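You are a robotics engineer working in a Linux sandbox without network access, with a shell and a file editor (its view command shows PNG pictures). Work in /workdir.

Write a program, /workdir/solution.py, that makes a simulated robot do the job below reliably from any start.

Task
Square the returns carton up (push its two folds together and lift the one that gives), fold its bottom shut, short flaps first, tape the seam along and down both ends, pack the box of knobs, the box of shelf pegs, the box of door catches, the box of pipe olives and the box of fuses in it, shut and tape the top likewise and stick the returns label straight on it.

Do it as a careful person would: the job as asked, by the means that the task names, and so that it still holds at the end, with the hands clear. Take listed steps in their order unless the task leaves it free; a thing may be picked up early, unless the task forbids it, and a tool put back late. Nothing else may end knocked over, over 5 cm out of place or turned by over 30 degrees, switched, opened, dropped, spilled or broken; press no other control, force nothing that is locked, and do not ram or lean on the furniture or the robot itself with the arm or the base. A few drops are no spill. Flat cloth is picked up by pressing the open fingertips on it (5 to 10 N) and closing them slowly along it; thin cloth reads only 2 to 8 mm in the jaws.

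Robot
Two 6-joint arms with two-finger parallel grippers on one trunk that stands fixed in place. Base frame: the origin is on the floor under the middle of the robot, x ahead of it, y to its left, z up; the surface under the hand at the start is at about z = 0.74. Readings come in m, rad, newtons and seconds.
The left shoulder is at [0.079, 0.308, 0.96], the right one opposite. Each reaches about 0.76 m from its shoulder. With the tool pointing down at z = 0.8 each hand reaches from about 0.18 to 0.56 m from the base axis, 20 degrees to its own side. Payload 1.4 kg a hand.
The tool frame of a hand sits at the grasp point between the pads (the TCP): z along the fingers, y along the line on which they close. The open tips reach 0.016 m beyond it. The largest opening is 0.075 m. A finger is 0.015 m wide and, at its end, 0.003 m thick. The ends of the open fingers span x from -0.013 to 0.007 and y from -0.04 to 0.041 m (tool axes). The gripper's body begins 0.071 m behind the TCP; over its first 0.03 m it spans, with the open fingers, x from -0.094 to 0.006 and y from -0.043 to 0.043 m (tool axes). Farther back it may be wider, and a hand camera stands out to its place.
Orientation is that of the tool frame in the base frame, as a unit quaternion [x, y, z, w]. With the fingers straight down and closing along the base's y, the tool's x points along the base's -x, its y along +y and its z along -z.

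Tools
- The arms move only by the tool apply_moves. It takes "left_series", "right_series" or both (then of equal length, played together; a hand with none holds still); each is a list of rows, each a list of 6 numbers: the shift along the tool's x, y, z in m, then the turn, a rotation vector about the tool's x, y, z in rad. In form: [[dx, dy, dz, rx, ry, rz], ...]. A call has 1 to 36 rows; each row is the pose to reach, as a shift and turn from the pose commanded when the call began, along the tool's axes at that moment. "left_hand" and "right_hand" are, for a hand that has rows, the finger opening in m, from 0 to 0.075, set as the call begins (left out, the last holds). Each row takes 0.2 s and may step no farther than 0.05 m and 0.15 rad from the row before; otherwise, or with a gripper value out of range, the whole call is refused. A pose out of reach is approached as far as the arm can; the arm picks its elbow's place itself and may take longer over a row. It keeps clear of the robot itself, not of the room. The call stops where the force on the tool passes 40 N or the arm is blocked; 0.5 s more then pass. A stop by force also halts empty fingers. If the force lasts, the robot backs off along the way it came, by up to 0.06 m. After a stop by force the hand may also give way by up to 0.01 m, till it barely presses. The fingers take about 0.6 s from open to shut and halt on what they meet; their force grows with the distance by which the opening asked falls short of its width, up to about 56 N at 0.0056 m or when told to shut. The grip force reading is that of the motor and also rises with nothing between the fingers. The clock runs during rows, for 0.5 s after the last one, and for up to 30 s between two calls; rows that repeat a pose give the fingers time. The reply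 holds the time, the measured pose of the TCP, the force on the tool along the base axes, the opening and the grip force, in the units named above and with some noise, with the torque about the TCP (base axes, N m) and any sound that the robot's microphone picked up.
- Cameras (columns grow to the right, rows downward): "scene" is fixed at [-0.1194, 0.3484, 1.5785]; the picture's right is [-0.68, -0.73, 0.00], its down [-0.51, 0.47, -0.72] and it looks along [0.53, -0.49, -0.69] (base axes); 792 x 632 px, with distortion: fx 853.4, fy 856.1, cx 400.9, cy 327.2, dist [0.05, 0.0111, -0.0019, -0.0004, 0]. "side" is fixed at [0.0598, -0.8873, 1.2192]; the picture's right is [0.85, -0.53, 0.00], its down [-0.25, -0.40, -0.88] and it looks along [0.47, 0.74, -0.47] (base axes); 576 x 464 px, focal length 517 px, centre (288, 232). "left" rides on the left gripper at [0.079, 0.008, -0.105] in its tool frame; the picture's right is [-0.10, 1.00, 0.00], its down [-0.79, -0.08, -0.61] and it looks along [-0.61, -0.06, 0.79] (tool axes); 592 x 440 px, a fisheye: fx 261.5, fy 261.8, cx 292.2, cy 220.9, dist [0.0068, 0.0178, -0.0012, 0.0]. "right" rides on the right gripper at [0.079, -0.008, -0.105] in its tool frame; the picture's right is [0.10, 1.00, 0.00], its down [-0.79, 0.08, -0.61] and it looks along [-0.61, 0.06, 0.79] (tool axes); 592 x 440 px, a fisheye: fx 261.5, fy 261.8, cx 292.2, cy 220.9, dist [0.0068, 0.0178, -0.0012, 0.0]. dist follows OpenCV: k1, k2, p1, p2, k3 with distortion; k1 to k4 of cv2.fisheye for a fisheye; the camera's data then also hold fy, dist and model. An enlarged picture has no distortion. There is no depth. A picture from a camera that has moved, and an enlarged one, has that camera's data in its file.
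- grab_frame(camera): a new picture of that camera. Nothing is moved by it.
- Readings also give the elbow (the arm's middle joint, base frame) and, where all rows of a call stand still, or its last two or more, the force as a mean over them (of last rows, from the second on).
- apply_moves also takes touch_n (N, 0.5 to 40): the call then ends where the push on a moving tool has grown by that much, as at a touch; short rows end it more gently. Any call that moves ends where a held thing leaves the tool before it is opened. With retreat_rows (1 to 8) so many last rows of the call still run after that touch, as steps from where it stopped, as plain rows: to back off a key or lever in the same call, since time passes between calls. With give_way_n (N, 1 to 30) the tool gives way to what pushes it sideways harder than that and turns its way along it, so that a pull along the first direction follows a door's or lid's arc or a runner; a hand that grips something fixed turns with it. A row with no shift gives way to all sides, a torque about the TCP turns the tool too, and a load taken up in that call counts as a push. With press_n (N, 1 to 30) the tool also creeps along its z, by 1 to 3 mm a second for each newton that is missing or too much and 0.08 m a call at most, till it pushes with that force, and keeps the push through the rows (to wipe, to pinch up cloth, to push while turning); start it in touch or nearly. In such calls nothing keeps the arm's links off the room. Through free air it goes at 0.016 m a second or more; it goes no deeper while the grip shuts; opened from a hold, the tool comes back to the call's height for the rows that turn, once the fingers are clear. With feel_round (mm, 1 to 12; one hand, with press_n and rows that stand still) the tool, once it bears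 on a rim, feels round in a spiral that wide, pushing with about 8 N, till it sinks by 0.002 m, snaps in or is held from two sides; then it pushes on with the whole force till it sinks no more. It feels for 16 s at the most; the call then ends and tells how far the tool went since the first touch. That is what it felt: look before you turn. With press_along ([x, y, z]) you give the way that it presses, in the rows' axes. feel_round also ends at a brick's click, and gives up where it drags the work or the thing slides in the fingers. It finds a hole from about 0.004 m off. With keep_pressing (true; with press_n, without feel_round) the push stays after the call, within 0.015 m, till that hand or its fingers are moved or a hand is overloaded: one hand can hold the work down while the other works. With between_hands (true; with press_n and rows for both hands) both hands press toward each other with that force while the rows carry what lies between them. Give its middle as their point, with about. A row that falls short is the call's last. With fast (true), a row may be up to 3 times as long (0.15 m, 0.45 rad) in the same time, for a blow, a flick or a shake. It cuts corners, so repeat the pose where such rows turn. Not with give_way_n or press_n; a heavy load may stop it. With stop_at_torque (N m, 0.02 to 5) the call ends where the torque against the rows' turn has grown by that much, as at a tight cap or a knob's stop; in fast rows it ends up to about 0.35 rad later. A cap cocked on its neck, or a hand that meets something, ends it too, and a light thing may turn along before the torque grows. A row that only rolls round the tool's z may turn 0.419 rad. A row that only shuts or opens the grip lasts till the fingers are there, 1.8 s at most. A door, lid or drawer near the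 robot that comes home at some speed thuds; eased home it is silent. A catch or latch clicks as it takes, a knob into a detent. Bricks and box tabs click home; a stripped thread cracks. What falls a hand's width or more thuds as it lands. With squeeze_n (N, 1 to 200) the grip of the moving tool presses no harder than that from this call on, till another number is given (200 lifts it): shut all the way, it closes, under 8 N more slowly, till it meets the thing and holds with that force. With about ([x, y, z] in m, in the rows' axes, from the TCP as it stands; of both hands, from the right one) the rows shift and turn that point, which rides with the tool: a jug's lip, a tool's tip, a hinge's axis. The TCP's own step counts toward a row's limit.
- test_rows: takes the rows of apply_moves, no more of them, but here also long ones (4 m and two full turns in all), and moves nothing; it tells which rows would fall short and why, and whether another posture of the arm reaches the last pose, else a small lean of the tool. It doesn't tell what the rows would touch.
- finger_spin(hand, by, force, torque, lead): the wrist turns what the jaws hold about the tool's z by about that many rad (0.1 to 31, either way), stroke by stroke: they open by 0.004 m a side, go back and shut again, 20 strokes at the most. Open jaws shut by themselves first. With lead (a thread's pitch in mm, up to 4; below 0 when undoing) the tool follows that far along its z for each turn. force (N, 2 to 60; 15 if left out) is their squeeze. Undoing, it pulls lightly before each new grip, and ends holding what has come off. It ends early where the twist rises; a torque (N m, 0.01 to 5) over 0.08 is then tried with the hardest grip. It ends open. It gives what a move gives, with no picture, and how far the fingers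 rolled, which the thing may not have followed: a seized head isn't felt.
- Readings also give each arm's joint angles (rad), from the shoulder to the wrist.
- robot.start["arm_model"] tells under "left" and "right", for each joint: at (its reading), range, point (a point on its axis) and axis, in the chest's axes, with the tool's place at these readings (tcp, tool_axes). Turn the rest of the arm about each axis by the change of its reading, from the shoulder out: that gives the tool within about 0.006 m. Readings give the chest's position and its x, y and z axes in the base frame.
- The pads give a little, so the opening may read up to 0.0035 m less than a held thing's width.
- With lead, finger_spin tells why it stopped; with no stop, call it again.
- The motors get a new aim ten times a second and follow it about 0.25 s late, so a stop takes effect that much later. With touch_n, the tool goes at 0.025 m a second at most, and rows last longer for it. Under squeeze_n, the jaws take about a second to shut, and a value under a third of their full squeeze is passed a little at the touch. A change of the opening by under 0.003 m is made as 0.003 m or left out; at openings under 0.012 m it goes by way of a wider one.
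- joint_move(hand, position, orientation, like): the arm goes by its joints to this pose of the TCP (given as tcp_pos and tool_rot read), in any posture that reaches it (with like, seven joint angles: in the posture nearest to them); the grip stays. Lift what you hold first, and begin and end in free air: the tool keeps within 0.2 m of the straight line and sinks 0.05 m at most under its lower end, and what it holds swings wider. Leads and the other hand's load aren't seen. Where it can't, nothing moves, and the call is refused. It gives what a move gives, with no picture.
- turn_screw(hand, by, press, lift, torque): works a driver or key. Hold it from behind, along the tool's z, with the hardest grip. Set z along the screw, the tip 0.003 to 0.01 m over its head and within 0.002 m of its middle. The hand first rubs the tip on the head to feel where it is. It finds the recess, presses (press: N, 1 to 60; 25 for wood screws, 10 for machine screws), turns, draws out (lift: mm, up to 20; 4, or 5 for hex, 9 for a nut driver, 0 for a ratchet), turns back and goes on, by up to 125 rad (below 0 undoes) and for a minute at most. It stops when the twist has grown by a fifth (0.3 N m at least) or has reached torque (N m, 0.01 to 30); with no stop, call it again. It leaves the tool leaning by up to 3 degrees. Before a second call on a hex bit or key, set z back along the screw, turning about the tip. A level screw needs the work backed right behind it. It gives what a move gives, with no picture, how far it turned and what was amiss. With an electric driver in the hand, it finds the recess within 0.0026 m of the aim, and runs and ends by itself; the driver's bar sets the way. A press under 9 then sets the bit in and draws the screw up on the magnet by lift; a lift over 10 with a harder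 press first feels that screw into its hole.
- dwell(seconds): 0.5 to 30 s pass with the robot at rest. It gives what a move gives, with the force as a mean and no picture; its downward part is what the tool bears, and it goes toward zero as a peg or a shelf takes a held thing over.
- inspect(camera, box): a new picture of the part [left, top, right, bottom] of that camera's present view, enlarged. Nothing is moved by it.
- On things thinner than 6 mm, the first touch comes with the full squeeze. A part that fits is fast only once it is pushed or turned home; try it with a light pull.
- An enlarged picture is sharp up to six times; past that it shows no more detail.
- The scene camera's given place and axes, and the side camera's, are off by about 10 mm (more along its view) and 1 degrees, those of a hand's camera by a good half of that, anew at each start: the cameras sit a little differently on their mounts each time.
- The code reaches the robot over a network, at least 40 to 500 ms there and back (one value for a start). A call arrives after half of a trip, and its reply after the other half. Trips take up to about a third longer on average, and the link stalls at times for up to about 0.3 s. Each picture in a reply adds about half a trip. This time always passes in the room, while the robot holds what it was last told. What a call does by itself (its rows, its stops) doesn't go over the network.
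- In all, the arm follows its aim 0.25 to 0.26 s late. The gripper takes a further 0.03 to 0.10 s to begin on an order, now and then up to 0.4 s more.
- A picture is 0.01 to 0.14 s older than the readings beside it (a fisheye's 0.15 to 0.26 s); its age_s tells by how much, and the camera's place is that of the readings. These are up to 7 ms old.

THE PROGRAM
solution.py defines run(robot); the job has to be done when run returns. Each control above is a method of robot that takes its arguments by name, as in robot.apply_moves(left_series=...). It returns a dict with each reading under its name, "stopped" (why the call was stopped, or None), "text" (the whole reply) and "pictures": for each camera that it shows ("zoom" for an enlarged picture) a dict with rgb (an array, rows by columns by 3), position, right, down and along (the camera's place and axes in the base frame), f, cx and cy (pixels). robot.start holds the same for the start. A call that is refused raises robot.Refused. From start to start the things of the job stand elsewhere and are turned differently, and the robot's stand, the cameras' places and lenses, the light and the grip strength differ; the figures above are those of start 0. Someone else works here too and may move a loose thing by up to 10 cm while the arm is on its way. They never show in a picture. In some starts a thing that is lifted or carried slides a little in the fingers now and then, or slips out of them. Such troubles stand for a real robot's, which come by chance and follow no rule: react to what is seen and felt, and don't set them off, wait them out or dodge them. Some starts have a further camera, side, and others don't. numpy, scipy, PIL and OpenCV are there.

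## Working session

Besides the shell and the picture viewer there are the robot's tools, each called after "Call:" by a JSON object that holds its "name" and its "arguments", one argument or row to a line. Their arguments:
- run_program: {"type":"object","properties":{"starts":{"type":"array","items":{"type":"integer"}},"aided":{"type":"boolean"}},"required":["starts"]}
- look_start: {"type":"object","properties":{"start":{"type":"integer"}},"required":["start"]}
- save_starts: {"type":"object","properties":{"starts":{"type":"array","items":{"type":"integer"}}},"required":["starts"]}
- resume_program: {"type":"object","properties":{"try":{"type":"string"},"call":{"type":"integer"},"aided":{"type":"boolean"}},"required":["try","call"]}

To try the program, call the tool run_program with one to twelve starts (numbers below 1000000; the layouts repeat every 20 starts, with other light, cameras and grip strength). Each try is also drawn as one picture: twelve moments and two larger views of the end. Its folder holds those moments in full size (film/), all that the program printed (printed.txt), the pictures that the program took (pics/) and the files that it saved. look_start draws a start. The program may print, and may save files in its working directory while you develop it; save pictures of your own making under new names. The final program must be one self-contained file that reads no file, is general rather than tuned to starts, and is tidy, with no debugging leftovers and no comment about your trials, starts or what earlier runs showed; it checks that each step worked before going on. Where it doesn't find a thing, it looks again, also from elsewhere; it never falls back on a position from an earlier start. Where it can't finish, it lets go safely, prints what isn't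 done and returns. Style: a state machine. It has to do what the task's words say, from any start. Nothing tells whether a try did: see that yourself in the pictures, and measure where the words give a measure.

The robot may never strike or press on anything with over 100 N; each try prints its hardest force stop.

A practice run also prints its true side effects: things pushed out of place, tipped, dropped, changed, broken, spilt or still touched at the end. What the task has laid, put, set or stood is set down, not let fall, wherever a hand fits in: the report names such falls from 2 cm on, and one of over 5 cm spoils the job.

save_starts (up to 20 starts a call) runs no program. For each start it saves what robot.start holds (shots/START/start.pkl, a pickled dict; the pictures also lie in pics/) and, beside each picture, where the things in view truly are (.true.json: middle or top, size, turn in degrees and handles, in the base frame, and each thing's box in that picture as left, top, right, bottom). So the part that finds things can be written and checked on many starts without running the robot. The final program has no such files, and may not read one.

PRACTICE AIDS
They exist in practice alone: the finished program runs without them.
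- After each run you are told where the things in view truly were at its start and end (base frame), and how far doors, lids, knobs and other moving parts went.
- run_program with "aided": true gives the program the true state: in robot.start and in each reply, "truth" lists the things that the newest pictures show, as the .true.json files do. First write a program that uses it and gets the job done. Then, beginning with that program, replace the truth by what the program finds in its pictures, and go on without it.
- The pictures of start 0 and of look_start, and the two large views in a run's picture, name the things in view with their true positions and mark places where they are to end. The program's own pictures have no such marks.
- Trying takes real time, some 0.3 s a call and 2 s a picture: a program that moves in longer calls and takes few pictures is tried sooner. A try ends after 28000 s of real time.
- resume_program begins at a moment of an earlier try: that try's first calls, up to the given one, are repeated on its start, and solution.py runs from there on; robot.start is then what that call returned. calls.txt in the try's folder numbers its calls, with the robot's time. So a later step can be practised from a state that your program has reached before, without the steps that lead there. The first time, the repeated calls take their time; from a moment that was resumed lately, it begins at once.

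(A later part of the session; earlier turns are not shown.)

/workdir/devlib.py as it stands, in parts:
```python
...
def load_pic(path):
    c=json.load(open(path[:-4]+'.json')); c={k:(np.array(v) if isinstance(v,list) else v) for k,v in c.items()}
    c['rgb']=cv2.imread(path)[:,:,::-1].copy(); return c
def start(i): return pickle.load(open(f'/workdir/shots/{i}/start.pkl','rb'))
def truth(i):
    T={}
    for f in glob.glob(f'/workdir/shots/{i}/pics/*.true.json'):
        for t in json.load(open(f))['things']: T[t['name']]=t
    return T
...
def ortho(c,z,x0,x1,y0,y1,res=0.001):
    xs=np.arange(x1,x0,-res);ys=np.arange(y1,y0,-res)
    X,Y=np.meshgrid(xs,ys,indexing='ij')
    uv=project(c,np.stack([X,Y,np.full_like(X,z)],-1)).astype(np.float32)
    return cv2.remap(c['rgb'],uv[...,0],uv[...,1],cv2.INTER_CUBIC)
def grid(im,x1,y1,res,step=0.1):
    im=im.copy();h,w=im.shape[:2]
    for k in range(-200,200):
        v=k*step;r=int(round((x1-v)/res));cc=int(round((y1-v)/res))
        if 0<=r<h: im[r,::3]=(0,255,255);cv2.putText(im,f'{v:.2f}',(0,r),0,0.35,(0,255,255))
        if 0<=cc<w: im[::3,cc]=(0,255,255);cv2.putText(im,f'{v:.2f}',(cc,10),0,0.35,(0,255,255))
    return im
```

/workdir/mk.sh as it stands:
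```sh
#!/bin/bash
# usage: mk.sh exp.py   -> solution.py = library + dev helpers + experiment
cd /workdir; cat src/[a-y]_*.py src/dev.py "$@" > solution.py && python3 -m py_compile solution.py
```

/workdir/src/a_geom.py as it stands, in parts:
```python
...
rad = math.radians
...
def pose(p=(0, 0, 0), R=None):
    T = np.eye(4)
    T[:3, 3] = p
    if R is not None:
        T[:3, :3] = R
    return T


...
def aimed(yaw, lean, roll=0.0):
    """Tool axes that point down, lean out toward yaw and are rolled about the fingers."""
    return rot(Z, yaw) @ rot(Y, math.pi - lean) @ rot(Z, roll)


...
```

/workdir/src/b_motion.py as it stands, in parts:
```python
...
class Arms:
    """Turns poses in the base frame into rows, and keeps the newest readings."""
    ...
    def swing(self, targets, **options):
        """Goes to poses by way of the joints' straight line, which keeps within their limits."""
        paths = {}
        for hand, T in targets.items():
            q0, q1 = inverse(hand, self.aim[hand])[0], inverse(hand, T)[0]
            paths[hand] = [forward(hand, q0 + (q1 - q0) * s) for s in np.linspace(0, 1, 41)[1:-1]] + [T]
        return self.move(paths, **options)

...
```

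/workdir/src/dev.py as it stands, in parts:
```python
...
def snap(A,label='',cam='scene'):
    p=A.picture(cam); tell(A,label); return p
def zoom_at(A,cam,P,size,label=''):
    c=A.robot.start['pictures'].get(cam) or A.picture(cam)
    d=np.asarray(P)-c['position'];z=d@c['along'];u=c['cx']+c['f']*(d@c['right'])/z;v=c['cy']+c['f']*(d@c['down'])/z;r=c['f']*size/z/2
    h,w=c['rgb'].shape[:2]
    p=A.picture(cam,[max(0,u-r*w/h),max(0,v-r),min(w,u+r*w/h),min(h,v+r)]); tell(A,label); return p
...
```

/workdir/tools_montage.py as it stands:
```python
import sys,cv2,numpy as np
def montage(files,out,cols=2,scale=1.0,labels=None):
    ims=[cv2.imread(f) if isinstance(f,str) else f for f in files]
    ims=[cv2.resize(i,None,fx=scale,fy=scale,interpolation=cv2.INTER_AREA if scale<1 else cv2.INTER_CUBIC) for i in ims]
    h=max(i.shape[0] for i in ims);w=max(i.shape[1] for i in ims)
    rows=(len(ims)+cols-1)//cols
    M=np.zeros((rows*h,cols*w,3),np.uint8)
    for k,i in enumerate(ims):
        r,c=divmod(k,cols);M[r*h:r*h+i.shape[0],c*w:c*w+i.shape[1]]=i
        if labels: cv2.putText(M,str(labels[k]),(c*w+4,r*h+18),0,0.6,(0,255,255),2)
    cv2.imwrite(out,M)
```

View /workdir/tmp/a.png

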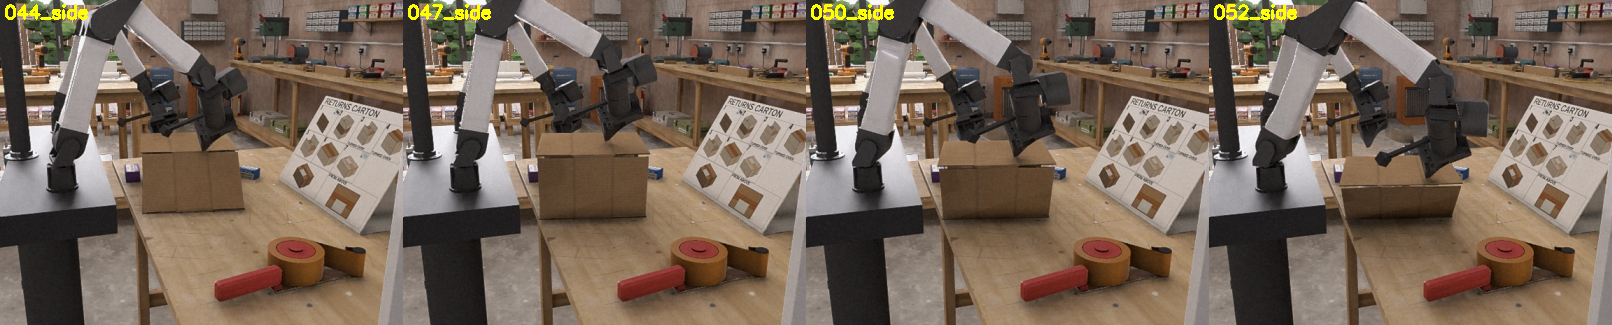

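```bash
cd /workdir
cat > exp/e7.py <<'E'
def run(robot):
    A=Arms(robot)
    A.swing({'right':pose([0.47,-0.63,0.95],aimed(rad(-20),rad(35)))})
    A.swing({'right':pose([0.50,-0.63,0.90],aimed(rad(-30),rad(5)))})
    snap(A,'','right'); print(A.truth.get('red tape gun'))
    A.swing({'right':pose([0.35,-0.2,0.95],aimed(0,0))})
    zoom_at(A,'scene',[0.45,-0.616,0.77],0.3); print(A.truth.get('red tape gun'))
    zoom_at(A,'side',[0.45,-0.616,0.77],0.25)
    zoom_at(A,'side',[0.55,-0.62,0.77],0.1)
    zoom_at(A,'scene',[0.55,-0.62,0.77],0.12)
E
./mk.sh exp/e7.py; python3 mock.py 5 | grep -e '!!' -e sim -e Error
```

```text
!!!!!! REACH call 2 {'right': (-1.15, 5, array([-0.64,  1.25,  0.24,  1.56, -0.01, -0.11]))}
!!!!!! REACH call 4 {'right': (-0.59, 0, array([-0.63,  1.25,  0.24,  1.57, -0.01, -0.11]))}
sim time 8.9 calls 8
```

```bash
cd /workdir; sed -i '/0.50,-0.63,0.90/d; s/pose(\[0.47,-0.63,0.95\],aimed(rad(-20),rad(35)))/pose([0.50,-0.66,0.86],aimed(rad(-35),rad(25)))/' exp/e7.py; ./mk.sh exp/e7.py; python3 mock.py 5 | grep -e '!!' -e sim -e Error
```

```text
sim time 7.4 calls 7
```

Call:
{"name": "run_program", "arguments": {
  "starts": [5],
  "aided": true
}}

```text
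start 5: the program ran to its end; ended at 9 s after 7 calls; force stops 0; side effects: none; picture: runs/011_start5/film.png
truly, at the start (base frame, m): returns carton middle [0.425, -0.195, 0.742], turned -90.0 degrees; box of knobs middle [0.269, 0.078, 0.758], turned -95.0 degrees; returns carton inside top [0.38, -0.195, 0.828], turned -90.0 degrees; box of shelf pegs middle [0.381, 0.075, 0.755], turned -163.0 degrees; box of door catches middle [0.388, 0.18, 0.757], turned 10.0 degrees; box of pipe olives middle [0.635, -0.014, 0.756], turned 130.0 degrees; box of fuses middle [0.55, -0.007, 0.754], turned 2.0 degrees; returns label middle [0.53, 0.105, 0.815], turned -90.0 degrees; returns carton left bottom flap middle [0.335, -0.16, 0.749], turned to 0.0 degrees (shut 90.0, open 0.0); returns carton front bottom flap middle [0.331, -0.195, 0.742], turned to 0.0 degrees (shut 90.0, open 0.0); returns carton left wall middle [0.425, -0.16, 0.749], turned to 2.0 degrees (shut 90.0, open 0.0); returns carton back bottom flap middle [0.331, -0.365, 0.752], turned to 0.0 degrees (shut 90.0, open 0.0); returns carton right bottom flap middle [0.335, -0.4, 0.745], turned to -0.0 degrees (shut 90.0, open 0.0); returns carton back wall middle [0.425, -0.365, 0.752], turned to 178.0 degrees (shut 90.0, open 0.0); returns carton left top flap middle [0.515, -0.16, 0.749], turned to 0.0 degrees (shut 90.0, open 0.0); returns carton front top flap middle [0.519, -0.195, 0.742], turned to 0.0 degrees (shut 90.0, open 0.0)
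truly, at the end (base frame, m): returns carton middle [0.425, -0.195, 0.742], turned -90.0 degrees; box of knobs middle [0.269, 0.078, 0.758], turned -95.0 degrees; returns carton inside top [0.38, -0.195, 0.828], turned -90.0 degrees; box of shelf pegs middle [0.381, 0.075, 0.755], turned -163.0 degrees; box of door catches middle [0.388, 0.18, 0.757], turned 10.0 degrees; box of pipe olives middle [0.635, -0.014, 0.756], turned 130.0 degrees; box of fuses middle [0.55, -0.007, 0.754], turned 2.0 degrees; returns label middle [0.53, 0.105, 0.815], turned -90.0 degrees; returns carton left bottom flap middle [0.335, -0.16, 0.749], turned to 0.0 degrees (shut 90.0, open 0.0); returns carton front bottom flap middle [0.331, -0.195, 0.742], turned to 0.0 degrees (shut 90.0, open 0.0); returns carton left wall middle [0.425, -0.16, 0.749], turned to 2.0 degrees (shut 90.0, open 0.0); returns carton back bottom flap middle [0.331, -0.365, 0.752], turned to 0.0 degrees (shut 90.0, open 0.0); returns carton left top flap middle [0.515, -0.16, 0.749], turned to 0.0 degrees (shut 90.0, open 0.0); returns carton back wall middle [0.425, -0.365, 0.752], turned to 178.0 degrees (shut 90.0, open 0.0); returns carton front top flap middle [0.519, -0.195, 0.742], turned to 0.0 degrees (shut 90.0, open 0.0); returns carton right bottom flap middle [0.335, -0.4, 0.745], turned to -0.0 degrees (shut 90.0, open 0.0)
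truly, parts that move: returns carton left bottom flap turns from 90 (shut) to 0 (open) degrees: 0 at the start, 0 to 0 on the way, 0 at the end; returns carton front bottom flap turns from 90 (shut) to 0 (open) degrees: 0 at the start, 0 to 0 on the way, 0 at the end; returns carton left wall turns from 90 (shut) to 0 (open) degrees: 2 at the start, 2 to 2 on the way, 2 at the end; returns carton back bottom flap turns from 90 (shut) to 0 (open) degrees: 0 at the start, 0 to 0 on the way, 0 at the end; returns carton right bottom flap turns from 90 (shut) to 0 (open) degrees: -0 at the start, -0 to -0 on the way, -0 at the end; returns carton back wall turns from 90 (shut) to 0 (open) degrees: 178 at the start, 178 to 178 on the way, 178 at the end; returns carton left top flap turns from 90 (shut) to 0 (open) degrees: 0 at the start, 0 to 0 on the way, 0 at the end; returns carton front top flap turns from 90 (shut) to 0 (open) degrees: 0 at the start, 0 to 0 on the way, 0 at the end
    [1] t=3.9 r p=[ 0.5   -0.658  0.868] e=[-1.  2.  8.] a=[-0.2 -0.2  0.1] F=[-5.  4. -0.] w=74.9
==  [2] carton [0.425, -0.195, 0.742] yaw -90.0 tilt 0 inside [0.38, -0.195, 0.828] | rtf=-0 rw=2 btf=0 bw=178 rbf=-0 bbf=0
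{'name': 'red tape gun', 'centre': [0.449, -0.616, 0.769], 'size': [0.307, 0.125, 0.058], 'yaw': 10.0, 'tilt': 0, 'foot_top_z': [0.74, 0.798], 'handles': [[0.36, -0.649, 0.769]]}
    [3] t=7.8 r p=[ 0.352 -0.2    0.947] e=[ 2.  0. -3.] a=[0.5 0.  0.1] F=[3. 2. 0.] w=74.9
==  [4] carton [0.425, -0.195, 0.742] yaw -90.0 tilt 0 inside [0.38, -0.195, 0.828] | lbf=0 fbf=0 lw=2 bbf=0 ltf=0 bw=178 ftf=0 rbf=-0
None
==  [5] carton [0.425, -0.195, 0.742] yaw -90.0 tilt 0 inside [0.38, -0.195, 0.828] | lbf=0 fbf=0 lw=2 bbf=0 ltf=0 bw=178 ftf=0 rbf=-0
==  [6] carton [0.425, -0.195, 0.742] yaw -90.0 tilt 0 inside [0.38, -0.195, 0.828] | lbf=0 fbf=0 lw=2 bbf=0 ltf=0 bw=178 ftf=0 rbf=-0
==  [7] carton [0.425, -0.195, 0.742] yaw -90.0 tilt 0 inside [0.38, -0.195, 0.828] | lbf=0 fbf=0 lw=2 bbf=0 ltf=0 bw=178 ftf=0 rbf=-0
```

```bash
cd /workdir; python3 - <<'E'
from devlib import *
fs=sorted(glob.glob(sorted(glob.glob('runs/*'))[-1]+'/pics/*zoom.png'))
c=load_pic(fs[0])
a=grid(ortho(c,0.795,0.24,0.66,-0.72,-0.52,0.0005)[:,:,::-1],0.66,-0.52,0.0005,0.02)
b=grid(ortho(c,0.742,0.24,0.66,-0.72,-0.52,0.0005)[:,:,::-1],0.66,-0.52,0.0005,0.02)
montage([fs[1],fs[2]],'tmp/c.png',1,0.905)
m=cv2.imread('tmp/c.png')[:a.shape[0]]
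m=np.pad(m,((0,a.shape[0]-m.shape[0]),(0,0),(0,0)))
cv2.imwrite('tmp/a.png',np.hstack([a,b,m]))
E
```

```text
(no output)
```

View /workdir/tmp/a.png

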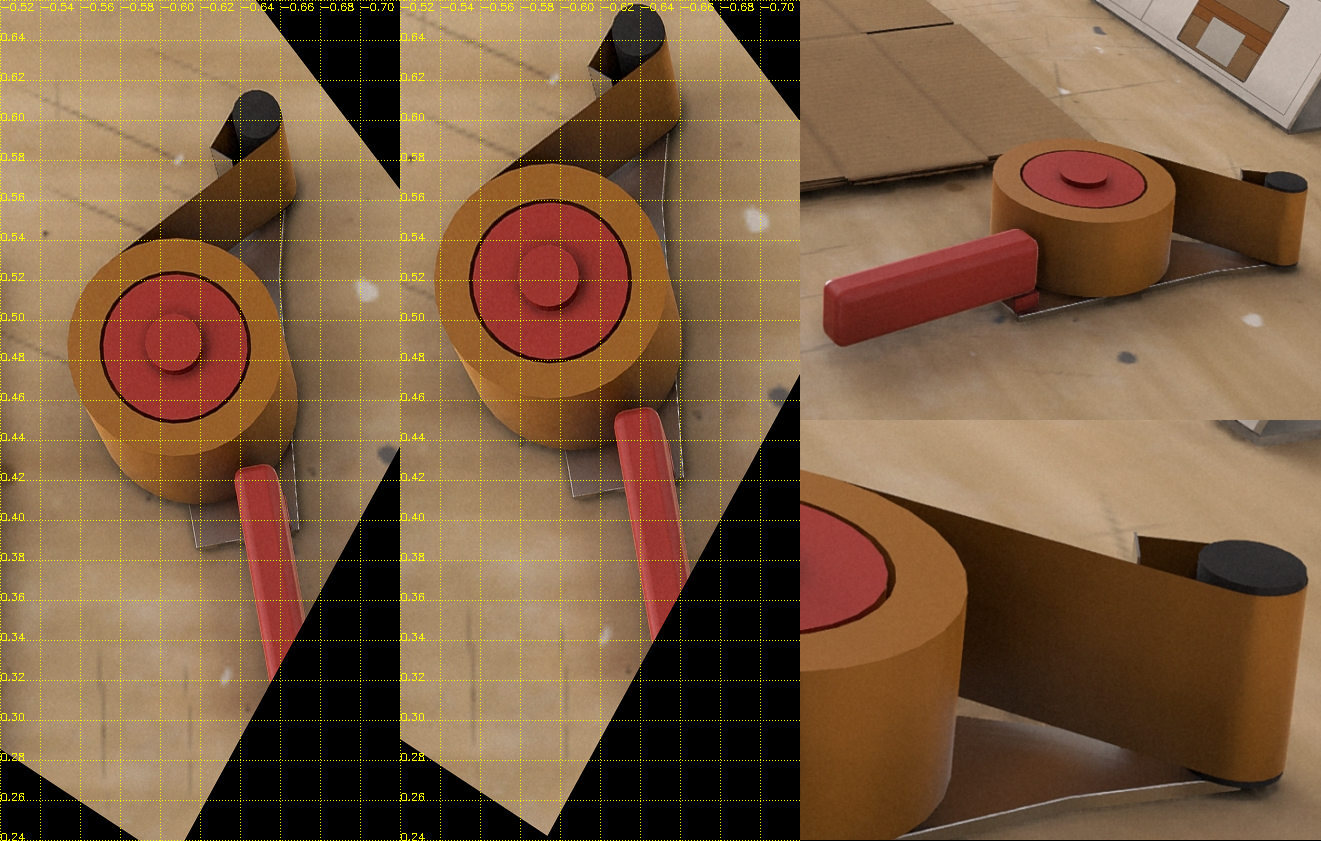

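```bash
cd /workdir
python3 - <<'E'
from devlib import *
ims=[]
for i in [5,3,10]:
    c=start(i)['pictures']['scene']
    ims.append(grid(ortho(c,0.893,-0.25,0.35,-0.55,0.55,0.002)[:,:,::-1],0.35,0.55,0.002,0.1))
montage(ims,'tmp/a.png',3,1.0)
E
```

```text
(no output)
```

View /workdir/tmp/a.png

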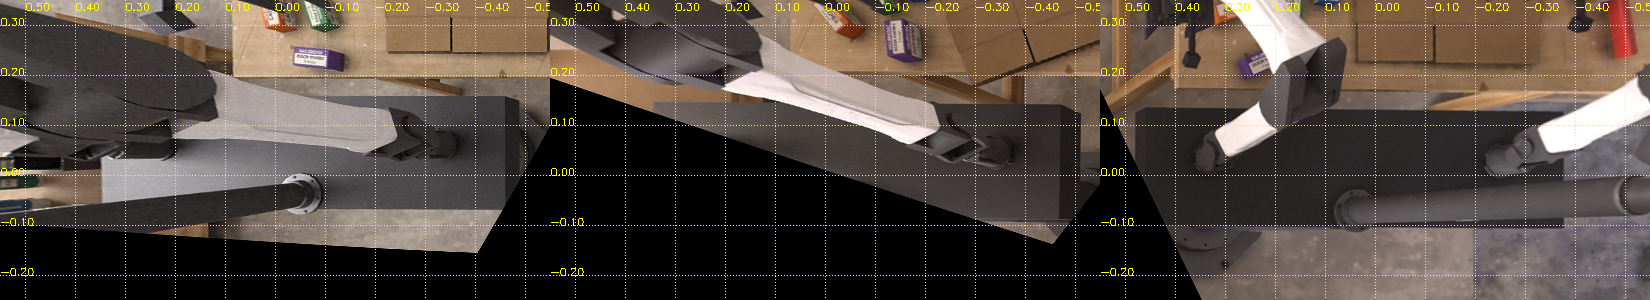

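```bash
cd /workdir; ls
```

```text
__pycache__
devlib.py
exp
last.sh
log.pkl
m.py
mk.sh
mock.py
pics
runs
shots
solution.py
src
start0
tmp
tools_montage.py
```

```bash
cd /workdir; cat src/a_geom.py src/b_motion.py src/dev.py mk.sh mock.py
```

```text
import math
import pickle, re  # DEV

import cv2
import numpy as np
from scipy import ndimage, optimize
from scipy.spatial.transform import Rotation

# ----------------------------------------------------------------------------
# Geometry. A pose is a 4x4 matrix in the base frame.
# ----------------------------------------------------------------------------
X, Y, Z = np.eye(3)
rad = math.radians
deg = math.degrees


def vec(*a):
    return np.array(a, float)


def unit(v):
    v = np.asarray(v, float)
    return v / (np.linalg.norm(v, axis=-1, keepdims=True) + 1e-12)


def norm(v):
    return float(np.linalg.norm(v))


def wrap(a):
    return (a + math.pi) % (2 * math.pi) - math.pi


def rot(axis, angle=1.0):
    """Rotation matrix of the rotation vector axis * angle."""
    return cv2.Rodrigues(np.asarray(axis, float) * angle)[0]


def rotvec(R):
    return Rotation.from_matrix(R).as_rotvec()


def pose(p=(0, 0, 0), R=None):
    T = np.eye(4)
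    T[:3, 3] = p
    if R is not None:
        T[:3, :3] = R
    return T


def inv(T):
    return pose(-T[:3, :3].T @ T[:3, 3], T[:3, :3].T)


def at(T, p):
    """Points given in the frame T, in T's parent frame."""
    return np.asarray(p, float) @ T[:3, :3].T + T[:3, 3]


def shifted(T, d):
    return pose(T[:3, 3] + d, T[:3, :3])


def turned(T, point, axis, angle):
    R = rot(axis, angle)
    return pose(point + R @ (T[:3, 3] - point), R @ T[:3, :3])


def between(A, B, s):
    turn = rotvec(A[:3, :3].T @ B[:3, :3])
    return pose(A[:3, 3] + s * (B[:3, 3] - A[:3, 3]), A[:3, :3] @ rot(turn, s))


def gap(A, B):
    """Distance and angle between two poses."""
    c = (np.sum(A[:3, :3] * B[:3, :3]) - 1) / 2
    return norm(A[:3, 3] - B[:3, 3]), math.acos(min(1.0, max(-1.0, c)))


def axes(z, x=None, y=None):
    """Tool axes with the fingers along z and x (or y) as near as can be to the one given."""
    z = unit(z)
    if x is None:
        x = np.cross(y, z)
    y = unit(np.cross(z, x))
    return np.column_stack([np.cross(y, z), y, z])


def heading(yaw):
    return vec(math.cos(yaw), math.sin(yaw), 0)


def aimed(yaw, lean, roll=0.0):
    """Tool axes that point down, lean out toward yaw and are rolled about the fingers."""
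    return rot(Z, yaw) @ rot(Y, math.pi - lean) @ rot(Z, roll)


def yaw_of(v):
    return math.atan2(v[1], v[0])


# ----------------------------------------------------------------------------
# The arms' kinematics. Joints: yaw, shoulder, elbow, wrist pitch, wrist yaw, roll,
# counted alike for both arms.
# ----------------------------------------------------------------------------
HANDS = ("left", "right")
SIDE = {"left": -1.0, "right": 1.0}
OTHER = {"left": "right", "right": "left"}
SHOULDER = {"left": vec(0.06, 0.3, 0.96), "right": vec(0.06, -0.3, 0.96)}
SHOULDER_OUT, UPPER_ARM, FOREARM, FOREARM_BEND, WRIST_LINK = 0.02, 0.264, 0.2522, 0.2401, 0.074
WRIST_TO_TCP = vec(0.044, 0, 0.1663)
JOINT_LOW = vec(-2.58, -1.535, 0.30, -1.535, -1.535, -2.059)
JOINT_HIGH = vec(2.58, 2.059, 3.054, 1.535, 1.535, 2.059)
STIFFNESS = vec(80, 80, 80, 10, 10, 10)


def joints_of(hand, angles):
    s = SIDE[hand]
    return vec(s * angles[0], angles[1], angles[3], angles[4], s * (angles[5] - math.pi / 2), s * angles[6])


def skeleton(hand, q):
    """Shoulder, elbow, wrist pitch joint and wrist centre, and the tool's pose."""
    out = heading(q[0])

    def link(a):
        return out * math.sin(a) + Z * math.cos(a)

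    shoulder = SHOULDER[hand] + SHOULDER_OUT * out
    elbow = shoulder + UPPER_ARM * link(q[1])
    wrist = elbow + FOREARM * link(q[1] + q[2] - FOREARM_BEND)
    pitch = q[1] + q[2] + q[3]
    centre = wrist + WRIST_LINK * link(pitch)
    R = rot(Z, q[0]) @ rot(Y, pitch) @ rot(X, q[4]) @ rot(Z, q[5])
    return np.array([shoulder, elbow, wrist, centre]), pose(centre + R @ WRIST_TO_TCP, R)


def forward(hand, q):
    return skeleton(hand, q)[1]


def jacobian(hand, q, point=(0, 0, 0)):
    """Shift (rows 0-2) and turn (rows 3-5) of a point of the tool for each joint."""
    (shoulder, elbow, wrist, centre), T = skeleton(hand, q)
    across = heading(q[0] + math.pi / 2)
    turns = np.array([Z, across, across, across, T[:3, :3] @ rot(Z, -q[5])[:, 0], T[:3, 2]])
    arms = at(T, point) - np.array([SHOULDER[hand], shoulder, elbow, wrist, centre, centre])
    return np.vstack([np.cross(turns, arms).T, turns.T])


def inverse(hand, T):
    """Elbow-up joint angles for a tool pose, and how far (rad) they stay from their limits."""
    R = T[:3, :3]
    c = T[:3, 3] - R @ WRIST_TO_TCP - SHOULDER[hand]
    yaw = math.atan2(c[1], c[0])
    cy, sy = math.cos(yaw), math.sin(yaw)
    out, across = cy * R[0] + sy * R[1], cy * R[1] - sy * R[0]
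    pitch = math.atan2(out[2], R[2, 2])
    if pitch < -0.5:
        pitch += 2 * math.pi
    side = math.asin(min(1.0, max(-1.0, -across[2])))
    roll = math.atan2(across[0], across[1])
    r = math.hypot(c[0], c[1]) - SHOULDER_OUT - WRIST_LINK * math.sin(pitch)
    h = c[2] - WRIST_LINK * math.cos(pitch)
    cos_bend = (r * r + h * h - UPPER_ARM ** 2 - FOREARM ** 2) / (2 * UPPER_ARM * FOREARM)
    bend = math.acos(min(1.0, max(-1.0, cos_bend)))
    upper = math.atan2(r, h) - math.atan2(FOREARM * math.sin(bend), UPPER_ARM + FOREARM * math.cos(bend))
    q = vec(yaw, upper, bend + FOREARM_BEND, pitch - upper - bend - FOREARM_BEND, side, roll)
    margin = min((q - JOINT_LOW).min(), (JOINT_HIGH - q).min())
    return q, float(margin - 2 * max(0.0, cos_bend - 1))


def reach(hand, poses):
    """The least joint margin over some poses; below zero one of them is out of reach."""
    return min(inverse(hand, T)[1] for T in poses)


# ----------------------------------------------------------------------------
# Moving the arms.
# ----------------------------------------------------------------------------
OPEN = 0.075
ROW_TIME = 0.2


class Trouble(Exception):
    """A step did not work."""


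class Arms:
    """Turns poses in the base frame into rows, and keeps the newest readings."""

    def __init__(self, robot):
        self.robot = robot
        self.now, self.joints, self.force, self.width = {}, {}, {}, {}
        self.read(robot.start)
        self.aim = dict(self.now)
        self.stopped = None

    def read(self, reply):
        self.reply = reply
        self.time = reply["time_s"]
        for hand in HANDS:
            R = Rotation.from_quat(reply[hand + "_tool_rot"]).as_matrix()
            self.now[hand] = pose(reply[hand + "_tcp_pos"], R)
            self.joints[hand] = joints_of(hand, reply[hand + "_joint angles"])
            self.force[hand] = np.array(reply.get(hand + "_mean force", reply[hand + "_force"]))
            self.width[hand] = reply[hand + "_gripper_width"]

    def move(self, paths, speed=0.2, turn=0.7, grip=None, hold=0, **options):
        """Takes each hand of paths through its poses, all in step. False if the move was stopped."""
        paths = {h: [p] if isinstance(p, np.ndarray) else list(p) for h, p in paths.items()}
        grip = dict(grip or {})
        for hand in grip:
            paths.setdefault(hand, [self.aim[hand]])
        count = max(len(p) for p in paths.values())
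        paths = {h: [self.aim[h]] + p + p[-1:] * (count - len(p)) for h, p in paths.items()}
        step, swing = min(speed * ROW_TIME, 0.048), min(turn * ROW_TIME, 0.145)
        lengths = [max(max(d / step, a / swing) for d, a in (gap(p[i], p[i + 1]) for p in paths.values()))
                   for i in range(count)]
        marks = np.concatenate([[0], np.cumsum(lengths)])
        corners = [i + 1 for i in range(count) if lengths[i] > 1 or i == count - 1 or lengths[i + 1] > 1]
        rows, begin = [], 0.0
        for end in marks[corners]:
            n = math.ceil(end - begin - 1e-6)
            for mark in np.linspace(begin, end, n + 1)[1:]:
                i = min(count - 1, max(0, int(np.searchsorted(marks, mark)) - 1))
                s = (mark - marks[i]) / max(lengths[i], 1e-9)
                rows.append({h: between(p[i], p[i + 1], min(s, 1.0)) for h, p in paths.items()})
            begin = end
        last = {h: p[-1] for h, p in paths.items()}
        rows += [last] * max(hold, 0 if rows else 1)
        while rows:
            n = 1
            while n < min(36, len(rows)) and all(gap(self.aim[h], T)[1] < 2.6 for h, T in rows[n].items()):
                n += 1
            if not self.play(rows[:n], grip, options):
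                return False
            rows, grip = rows[n:], {}
        return True

    def play(self, rows, grip, options):
        call = dict(options)
        for hand in rows[0]:
            steps = [inv(self.aim[hand]) @ row[hand] for row in rows]
            call[hand + "_series"] = [[round(float(v), 6) for v in (*S[:3, 3], *rotvec(S[:3, :3]))] for S in steps]
        for hand, width in grip.items():
            call[hand + "_hand"] = float(width)
        reply = self.robot.apply_moves(**call)
        self.read(reply)
        self.stopped = reply["stopped"]
        for hand, T in rows[-1].items():
            short = any(key.startswith(hand + " hand") for key in reply)
            self.aim[hand] = self.now[hand] if self.stopped or short or "press_n" in options else T
        self.trace(rows, reply)  # DEV
        return not self.stopped

    def trace(self, rows, reply):  # DEV
        s = f"[{self.calls()}] t={self.time:.1f}"  # DEV
        for h, T in rows[-1].items():  # DEV
            e = (self.now[h][:3, 3] - T[:3, 3]) * 1000  # DEV
            a = np.degrees(rotvec(self.now[h][:3, :3] @ T[:3, :3].T))  # DEV
            s += f" {h[0]} p={self.now[h][:3, 3].round(3)} e={e.round(0)} a={a.round(1)} F={self.force[h].round(0)} w={self.width[h] * 1000:.1f}"  # DEV
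        s += "".join(f" | {k}: {v}" for k, v in reply.items() if v and not k.startswith(("left_", "right_", "chest", "text", "time_s", "pictures", "truth", "stops so", "stopped in")) and "joints allow" not in k)  # DEV
        s = re.sub(r"stopped in row (\d+) \((\w+) hand\): (.{25})[^|]*", r"row \1 \3", s)  # DEV
        print("   ", s[:330])  # DEV
        with open("log.pkl", "ab") as f:  # DEV
            pickle.dump(dict(n=self.calls(), rows=rows, aim=dict(self.aim), reply={k: v for k, v in reply.items() if k != "pictures"}), f)  # DEV

    def calls(self):  # DEV
        return getattr(self.robot, "_n", 1) - 1 + getattr(self, "base", 0)  # DEV

    def loaded(self, hand, T, push, point=(0, 0, 0)):
        """The pose to command so that the soft joints hold the tool at T while it pushes on the room."""
        q = inverse(hand, T)[0]
        return forward(hand, q + jacobian(hand, q, point)[:3].T @ push / STIFFNESS)

    def swing(self, targets, **options):
        """Goes to poses by way of the joints' straight line, which keeps within their limits."""
        paths = {}
        for hand, T in targets.items():
            q0, q1 = inverse(hand, self.aim[hand])[0], inverse(hand, T)[0]
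            paths[hand] = [forward(hand, q0 + (q1 - q0) * s) for s in np.linspace(0, 1, 41)[1:-1]] + [T]
        return self.move(paths, **options)

    def grip(self, hand, width, rows=1, **options):
        return self.move({hand: self.aim[hand]}, grip={hand: width}, hold=rows, **options)

    def picture(self, camera, box=None):
        if box is None:
            reply = self.robot.grab_frame(camera=camera)
        else:
            reply = self.robot.inspect(camera=camera, box=[int(round(v)) for v in box])
        self.truth = {t["name"]: t for t in reply.get("truth", [])}  # DEV
        return next(iter(reply["pictures"].values()))


np.set_printoptions(suppress=True, linewidth=200)
def tell(A, label=''):
    T=A.truth; c=T.get('returns carton',{})
    s=f"== {label} [{A.calls()}] carton {c.get('centre')} yaw {c.get('yaw')} tilt {c.get('tilt')} inside {T.get('returns carton inside',{}).get('top')} |"
    for n,t in T.items():
        if 'now' in t: s+=' '+''.join(w[0] for w in n.split()[2:]).replace('f','f')+f"={t['now']:.0f}"
    print(s)
def snap(A,label='',cam='scene'):
    p=A.picture(cam); tell(A,label); return p
def zoom_at(A,cam,P,size,label=''):
    c=A.robot.start['pictures'].get(cam) or A.picture(cam)
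    d=np.asarray(P)-c['position'];z=d@c['along'];u=c['cx']+c['f']*(d@c['right'])/z;v=c['cy']+c['f']*(d@c['down'])/z;r=c['f']*size/z/2
    h,w=c['rgb'].shape[:2]
    p=A.picture(cam,[max(0,u-r*w/h),max(0,v-r),min(w,u+r*w/h),min(h,v+r)]); tell(A,label); return p
def records(run):
    import glob
    out=[]
    with open(glob.glob(f'/workdir/runs/{run}*/log.pkl')[0],'rb') as f:
        while True:
            try: out.append(pickle.load(f))
            except EOFError: return out
def resume(robot,run,call,off=0):
    A=Arms(robot); r=[x for x in records(run) if x['n']-off<=call][-1]; A.aim=r['aim']; A.base=call
    if robot.__class__.__name__=='Mock': robot.T=dict(A.aim); A.now=dict(A.aim)
    if 'scene' not in robot.start['pictures']:
        import glob
        robot.start['pictures']=pickle.load(open('/workdir/shots/%d/start.pkl'%(int(glob.glob(f'/workdir/runs/{run}*')[0].split('start')[-1].split('_')[0])%20),'rb'))['pictures']
    return A
TIP=vec(0,0,0.016)
def tip(p,R): return pose(p-R@TIP,R)
#!/bin/bash
# usage: mk.sh exp.py   -> solution.py = library + dev helpers + experiment
cd /workdir; cat src/[a-y]_*.py src/dev.py "$@" > solution.py && python3 -m py_compile solution.py
"""Kinematic stand-in for dry runs: python3 mock.py START [run call]"""
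import sys,copy,importlib.util,numpy as np
from devlib import *
spec=importlib.util.spec_from_file_location('sol','/workdir/solution.py');S=importlib.util.module_from_spec(spec);spec.loader.exec_module(S)
class Refused(Exception): pass
class Mock:
    Refused=Refused
    def __init__(s,i):
        s.start=start(i);s.start['truth']=list(truth(i).values());s._n=0;s.t=0
        s.T={h:S.pose(s.start[h+'_tcp_pos'],S.Rotation.from_quat(s.start[h+'_tool_rot']).as_matrix()) for h in S.HANDS}
        s.w={h:0.075 for h in S.HANDS};s.log=[];s.worst=9
    def reply(s,**k):
        r={'stopped':None,'text':'','time_s':s.t,'pictures':{},'truth':s.start['truth']}
        for h in S.HANDS:
            q=S.inverse(h,s.T[h])[0];g=S.SIDE[h]
            r.update({h+'_tcp_pos':s.T[h][:3,3].tolist(),h+'_tool_rot':S.Rotation.from_matrix(s.T[h][:3,:3]).as_quat().tolist(),h+'_force':[0,0,0],h+'_ft_torque':[0,0,0],h+'_gripper_width':s.w[h],h+'_gripper_force':0,h+'_joint angles':[g*q[0],q[1],0,q[2],q[3],g*q[4]+np.pi/2,g*q[5]]})
        r.update(k);return r
    def apply_moves(s,**k):
        s._n+=1;T0=dict(s.T);n=max(len(k.get(h+'_series',[])) for h in S.HANDS);assert 0<n<=36
        for h in S.HANDS:
            if h+'_hand' in k: s.w[h]=k[h+'_hand'];assert 0<=s.w[h]<=0.075
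        bad={}
        for i in range(n):
            for h in S.HANDS:
                if h+'_series' not in k: continue
                r=k[h+'_series'][i];T=T0[h]@S.pose(r[:3],S.rot(np.array(r[3:])))
                d,a=S.gap(T,s.T[h]);f=3 if k.get('fast') else 1;assert d<=0.05*f and a<=0.15*f,(d,a)
                q,m=S.inverse(h,T)
                if m<0.03 and (h not in bad or m<bad[h][0]): bad[h]=(round(m,2),i,q.round(2))
                s.T[h]=T
            s.log.append((s._n,dict(s.T),dict(s.w)))
        if bad: print('!!!!!! REACH call',s._n,bad)
        s.t+=0.2*n+0.7
        return s.reply()
    def dwell(s,seconds): s._n+=1;s.t+=seconds;return s.reply()
    def grab_frame(s,camera): s._n+=1;return s.reply(pictures={camera:s.start['pictures'][camera]})
    def inspect(s,camera,box): s._n+=1;return s.reply(pictures={'zoom':s.start['pictures'][camera]})
if __name__=='__main__':
    m=Mock(int(sys.argv[1]));S.run(m);print('sim time',m.t,'calls',m._n)
```

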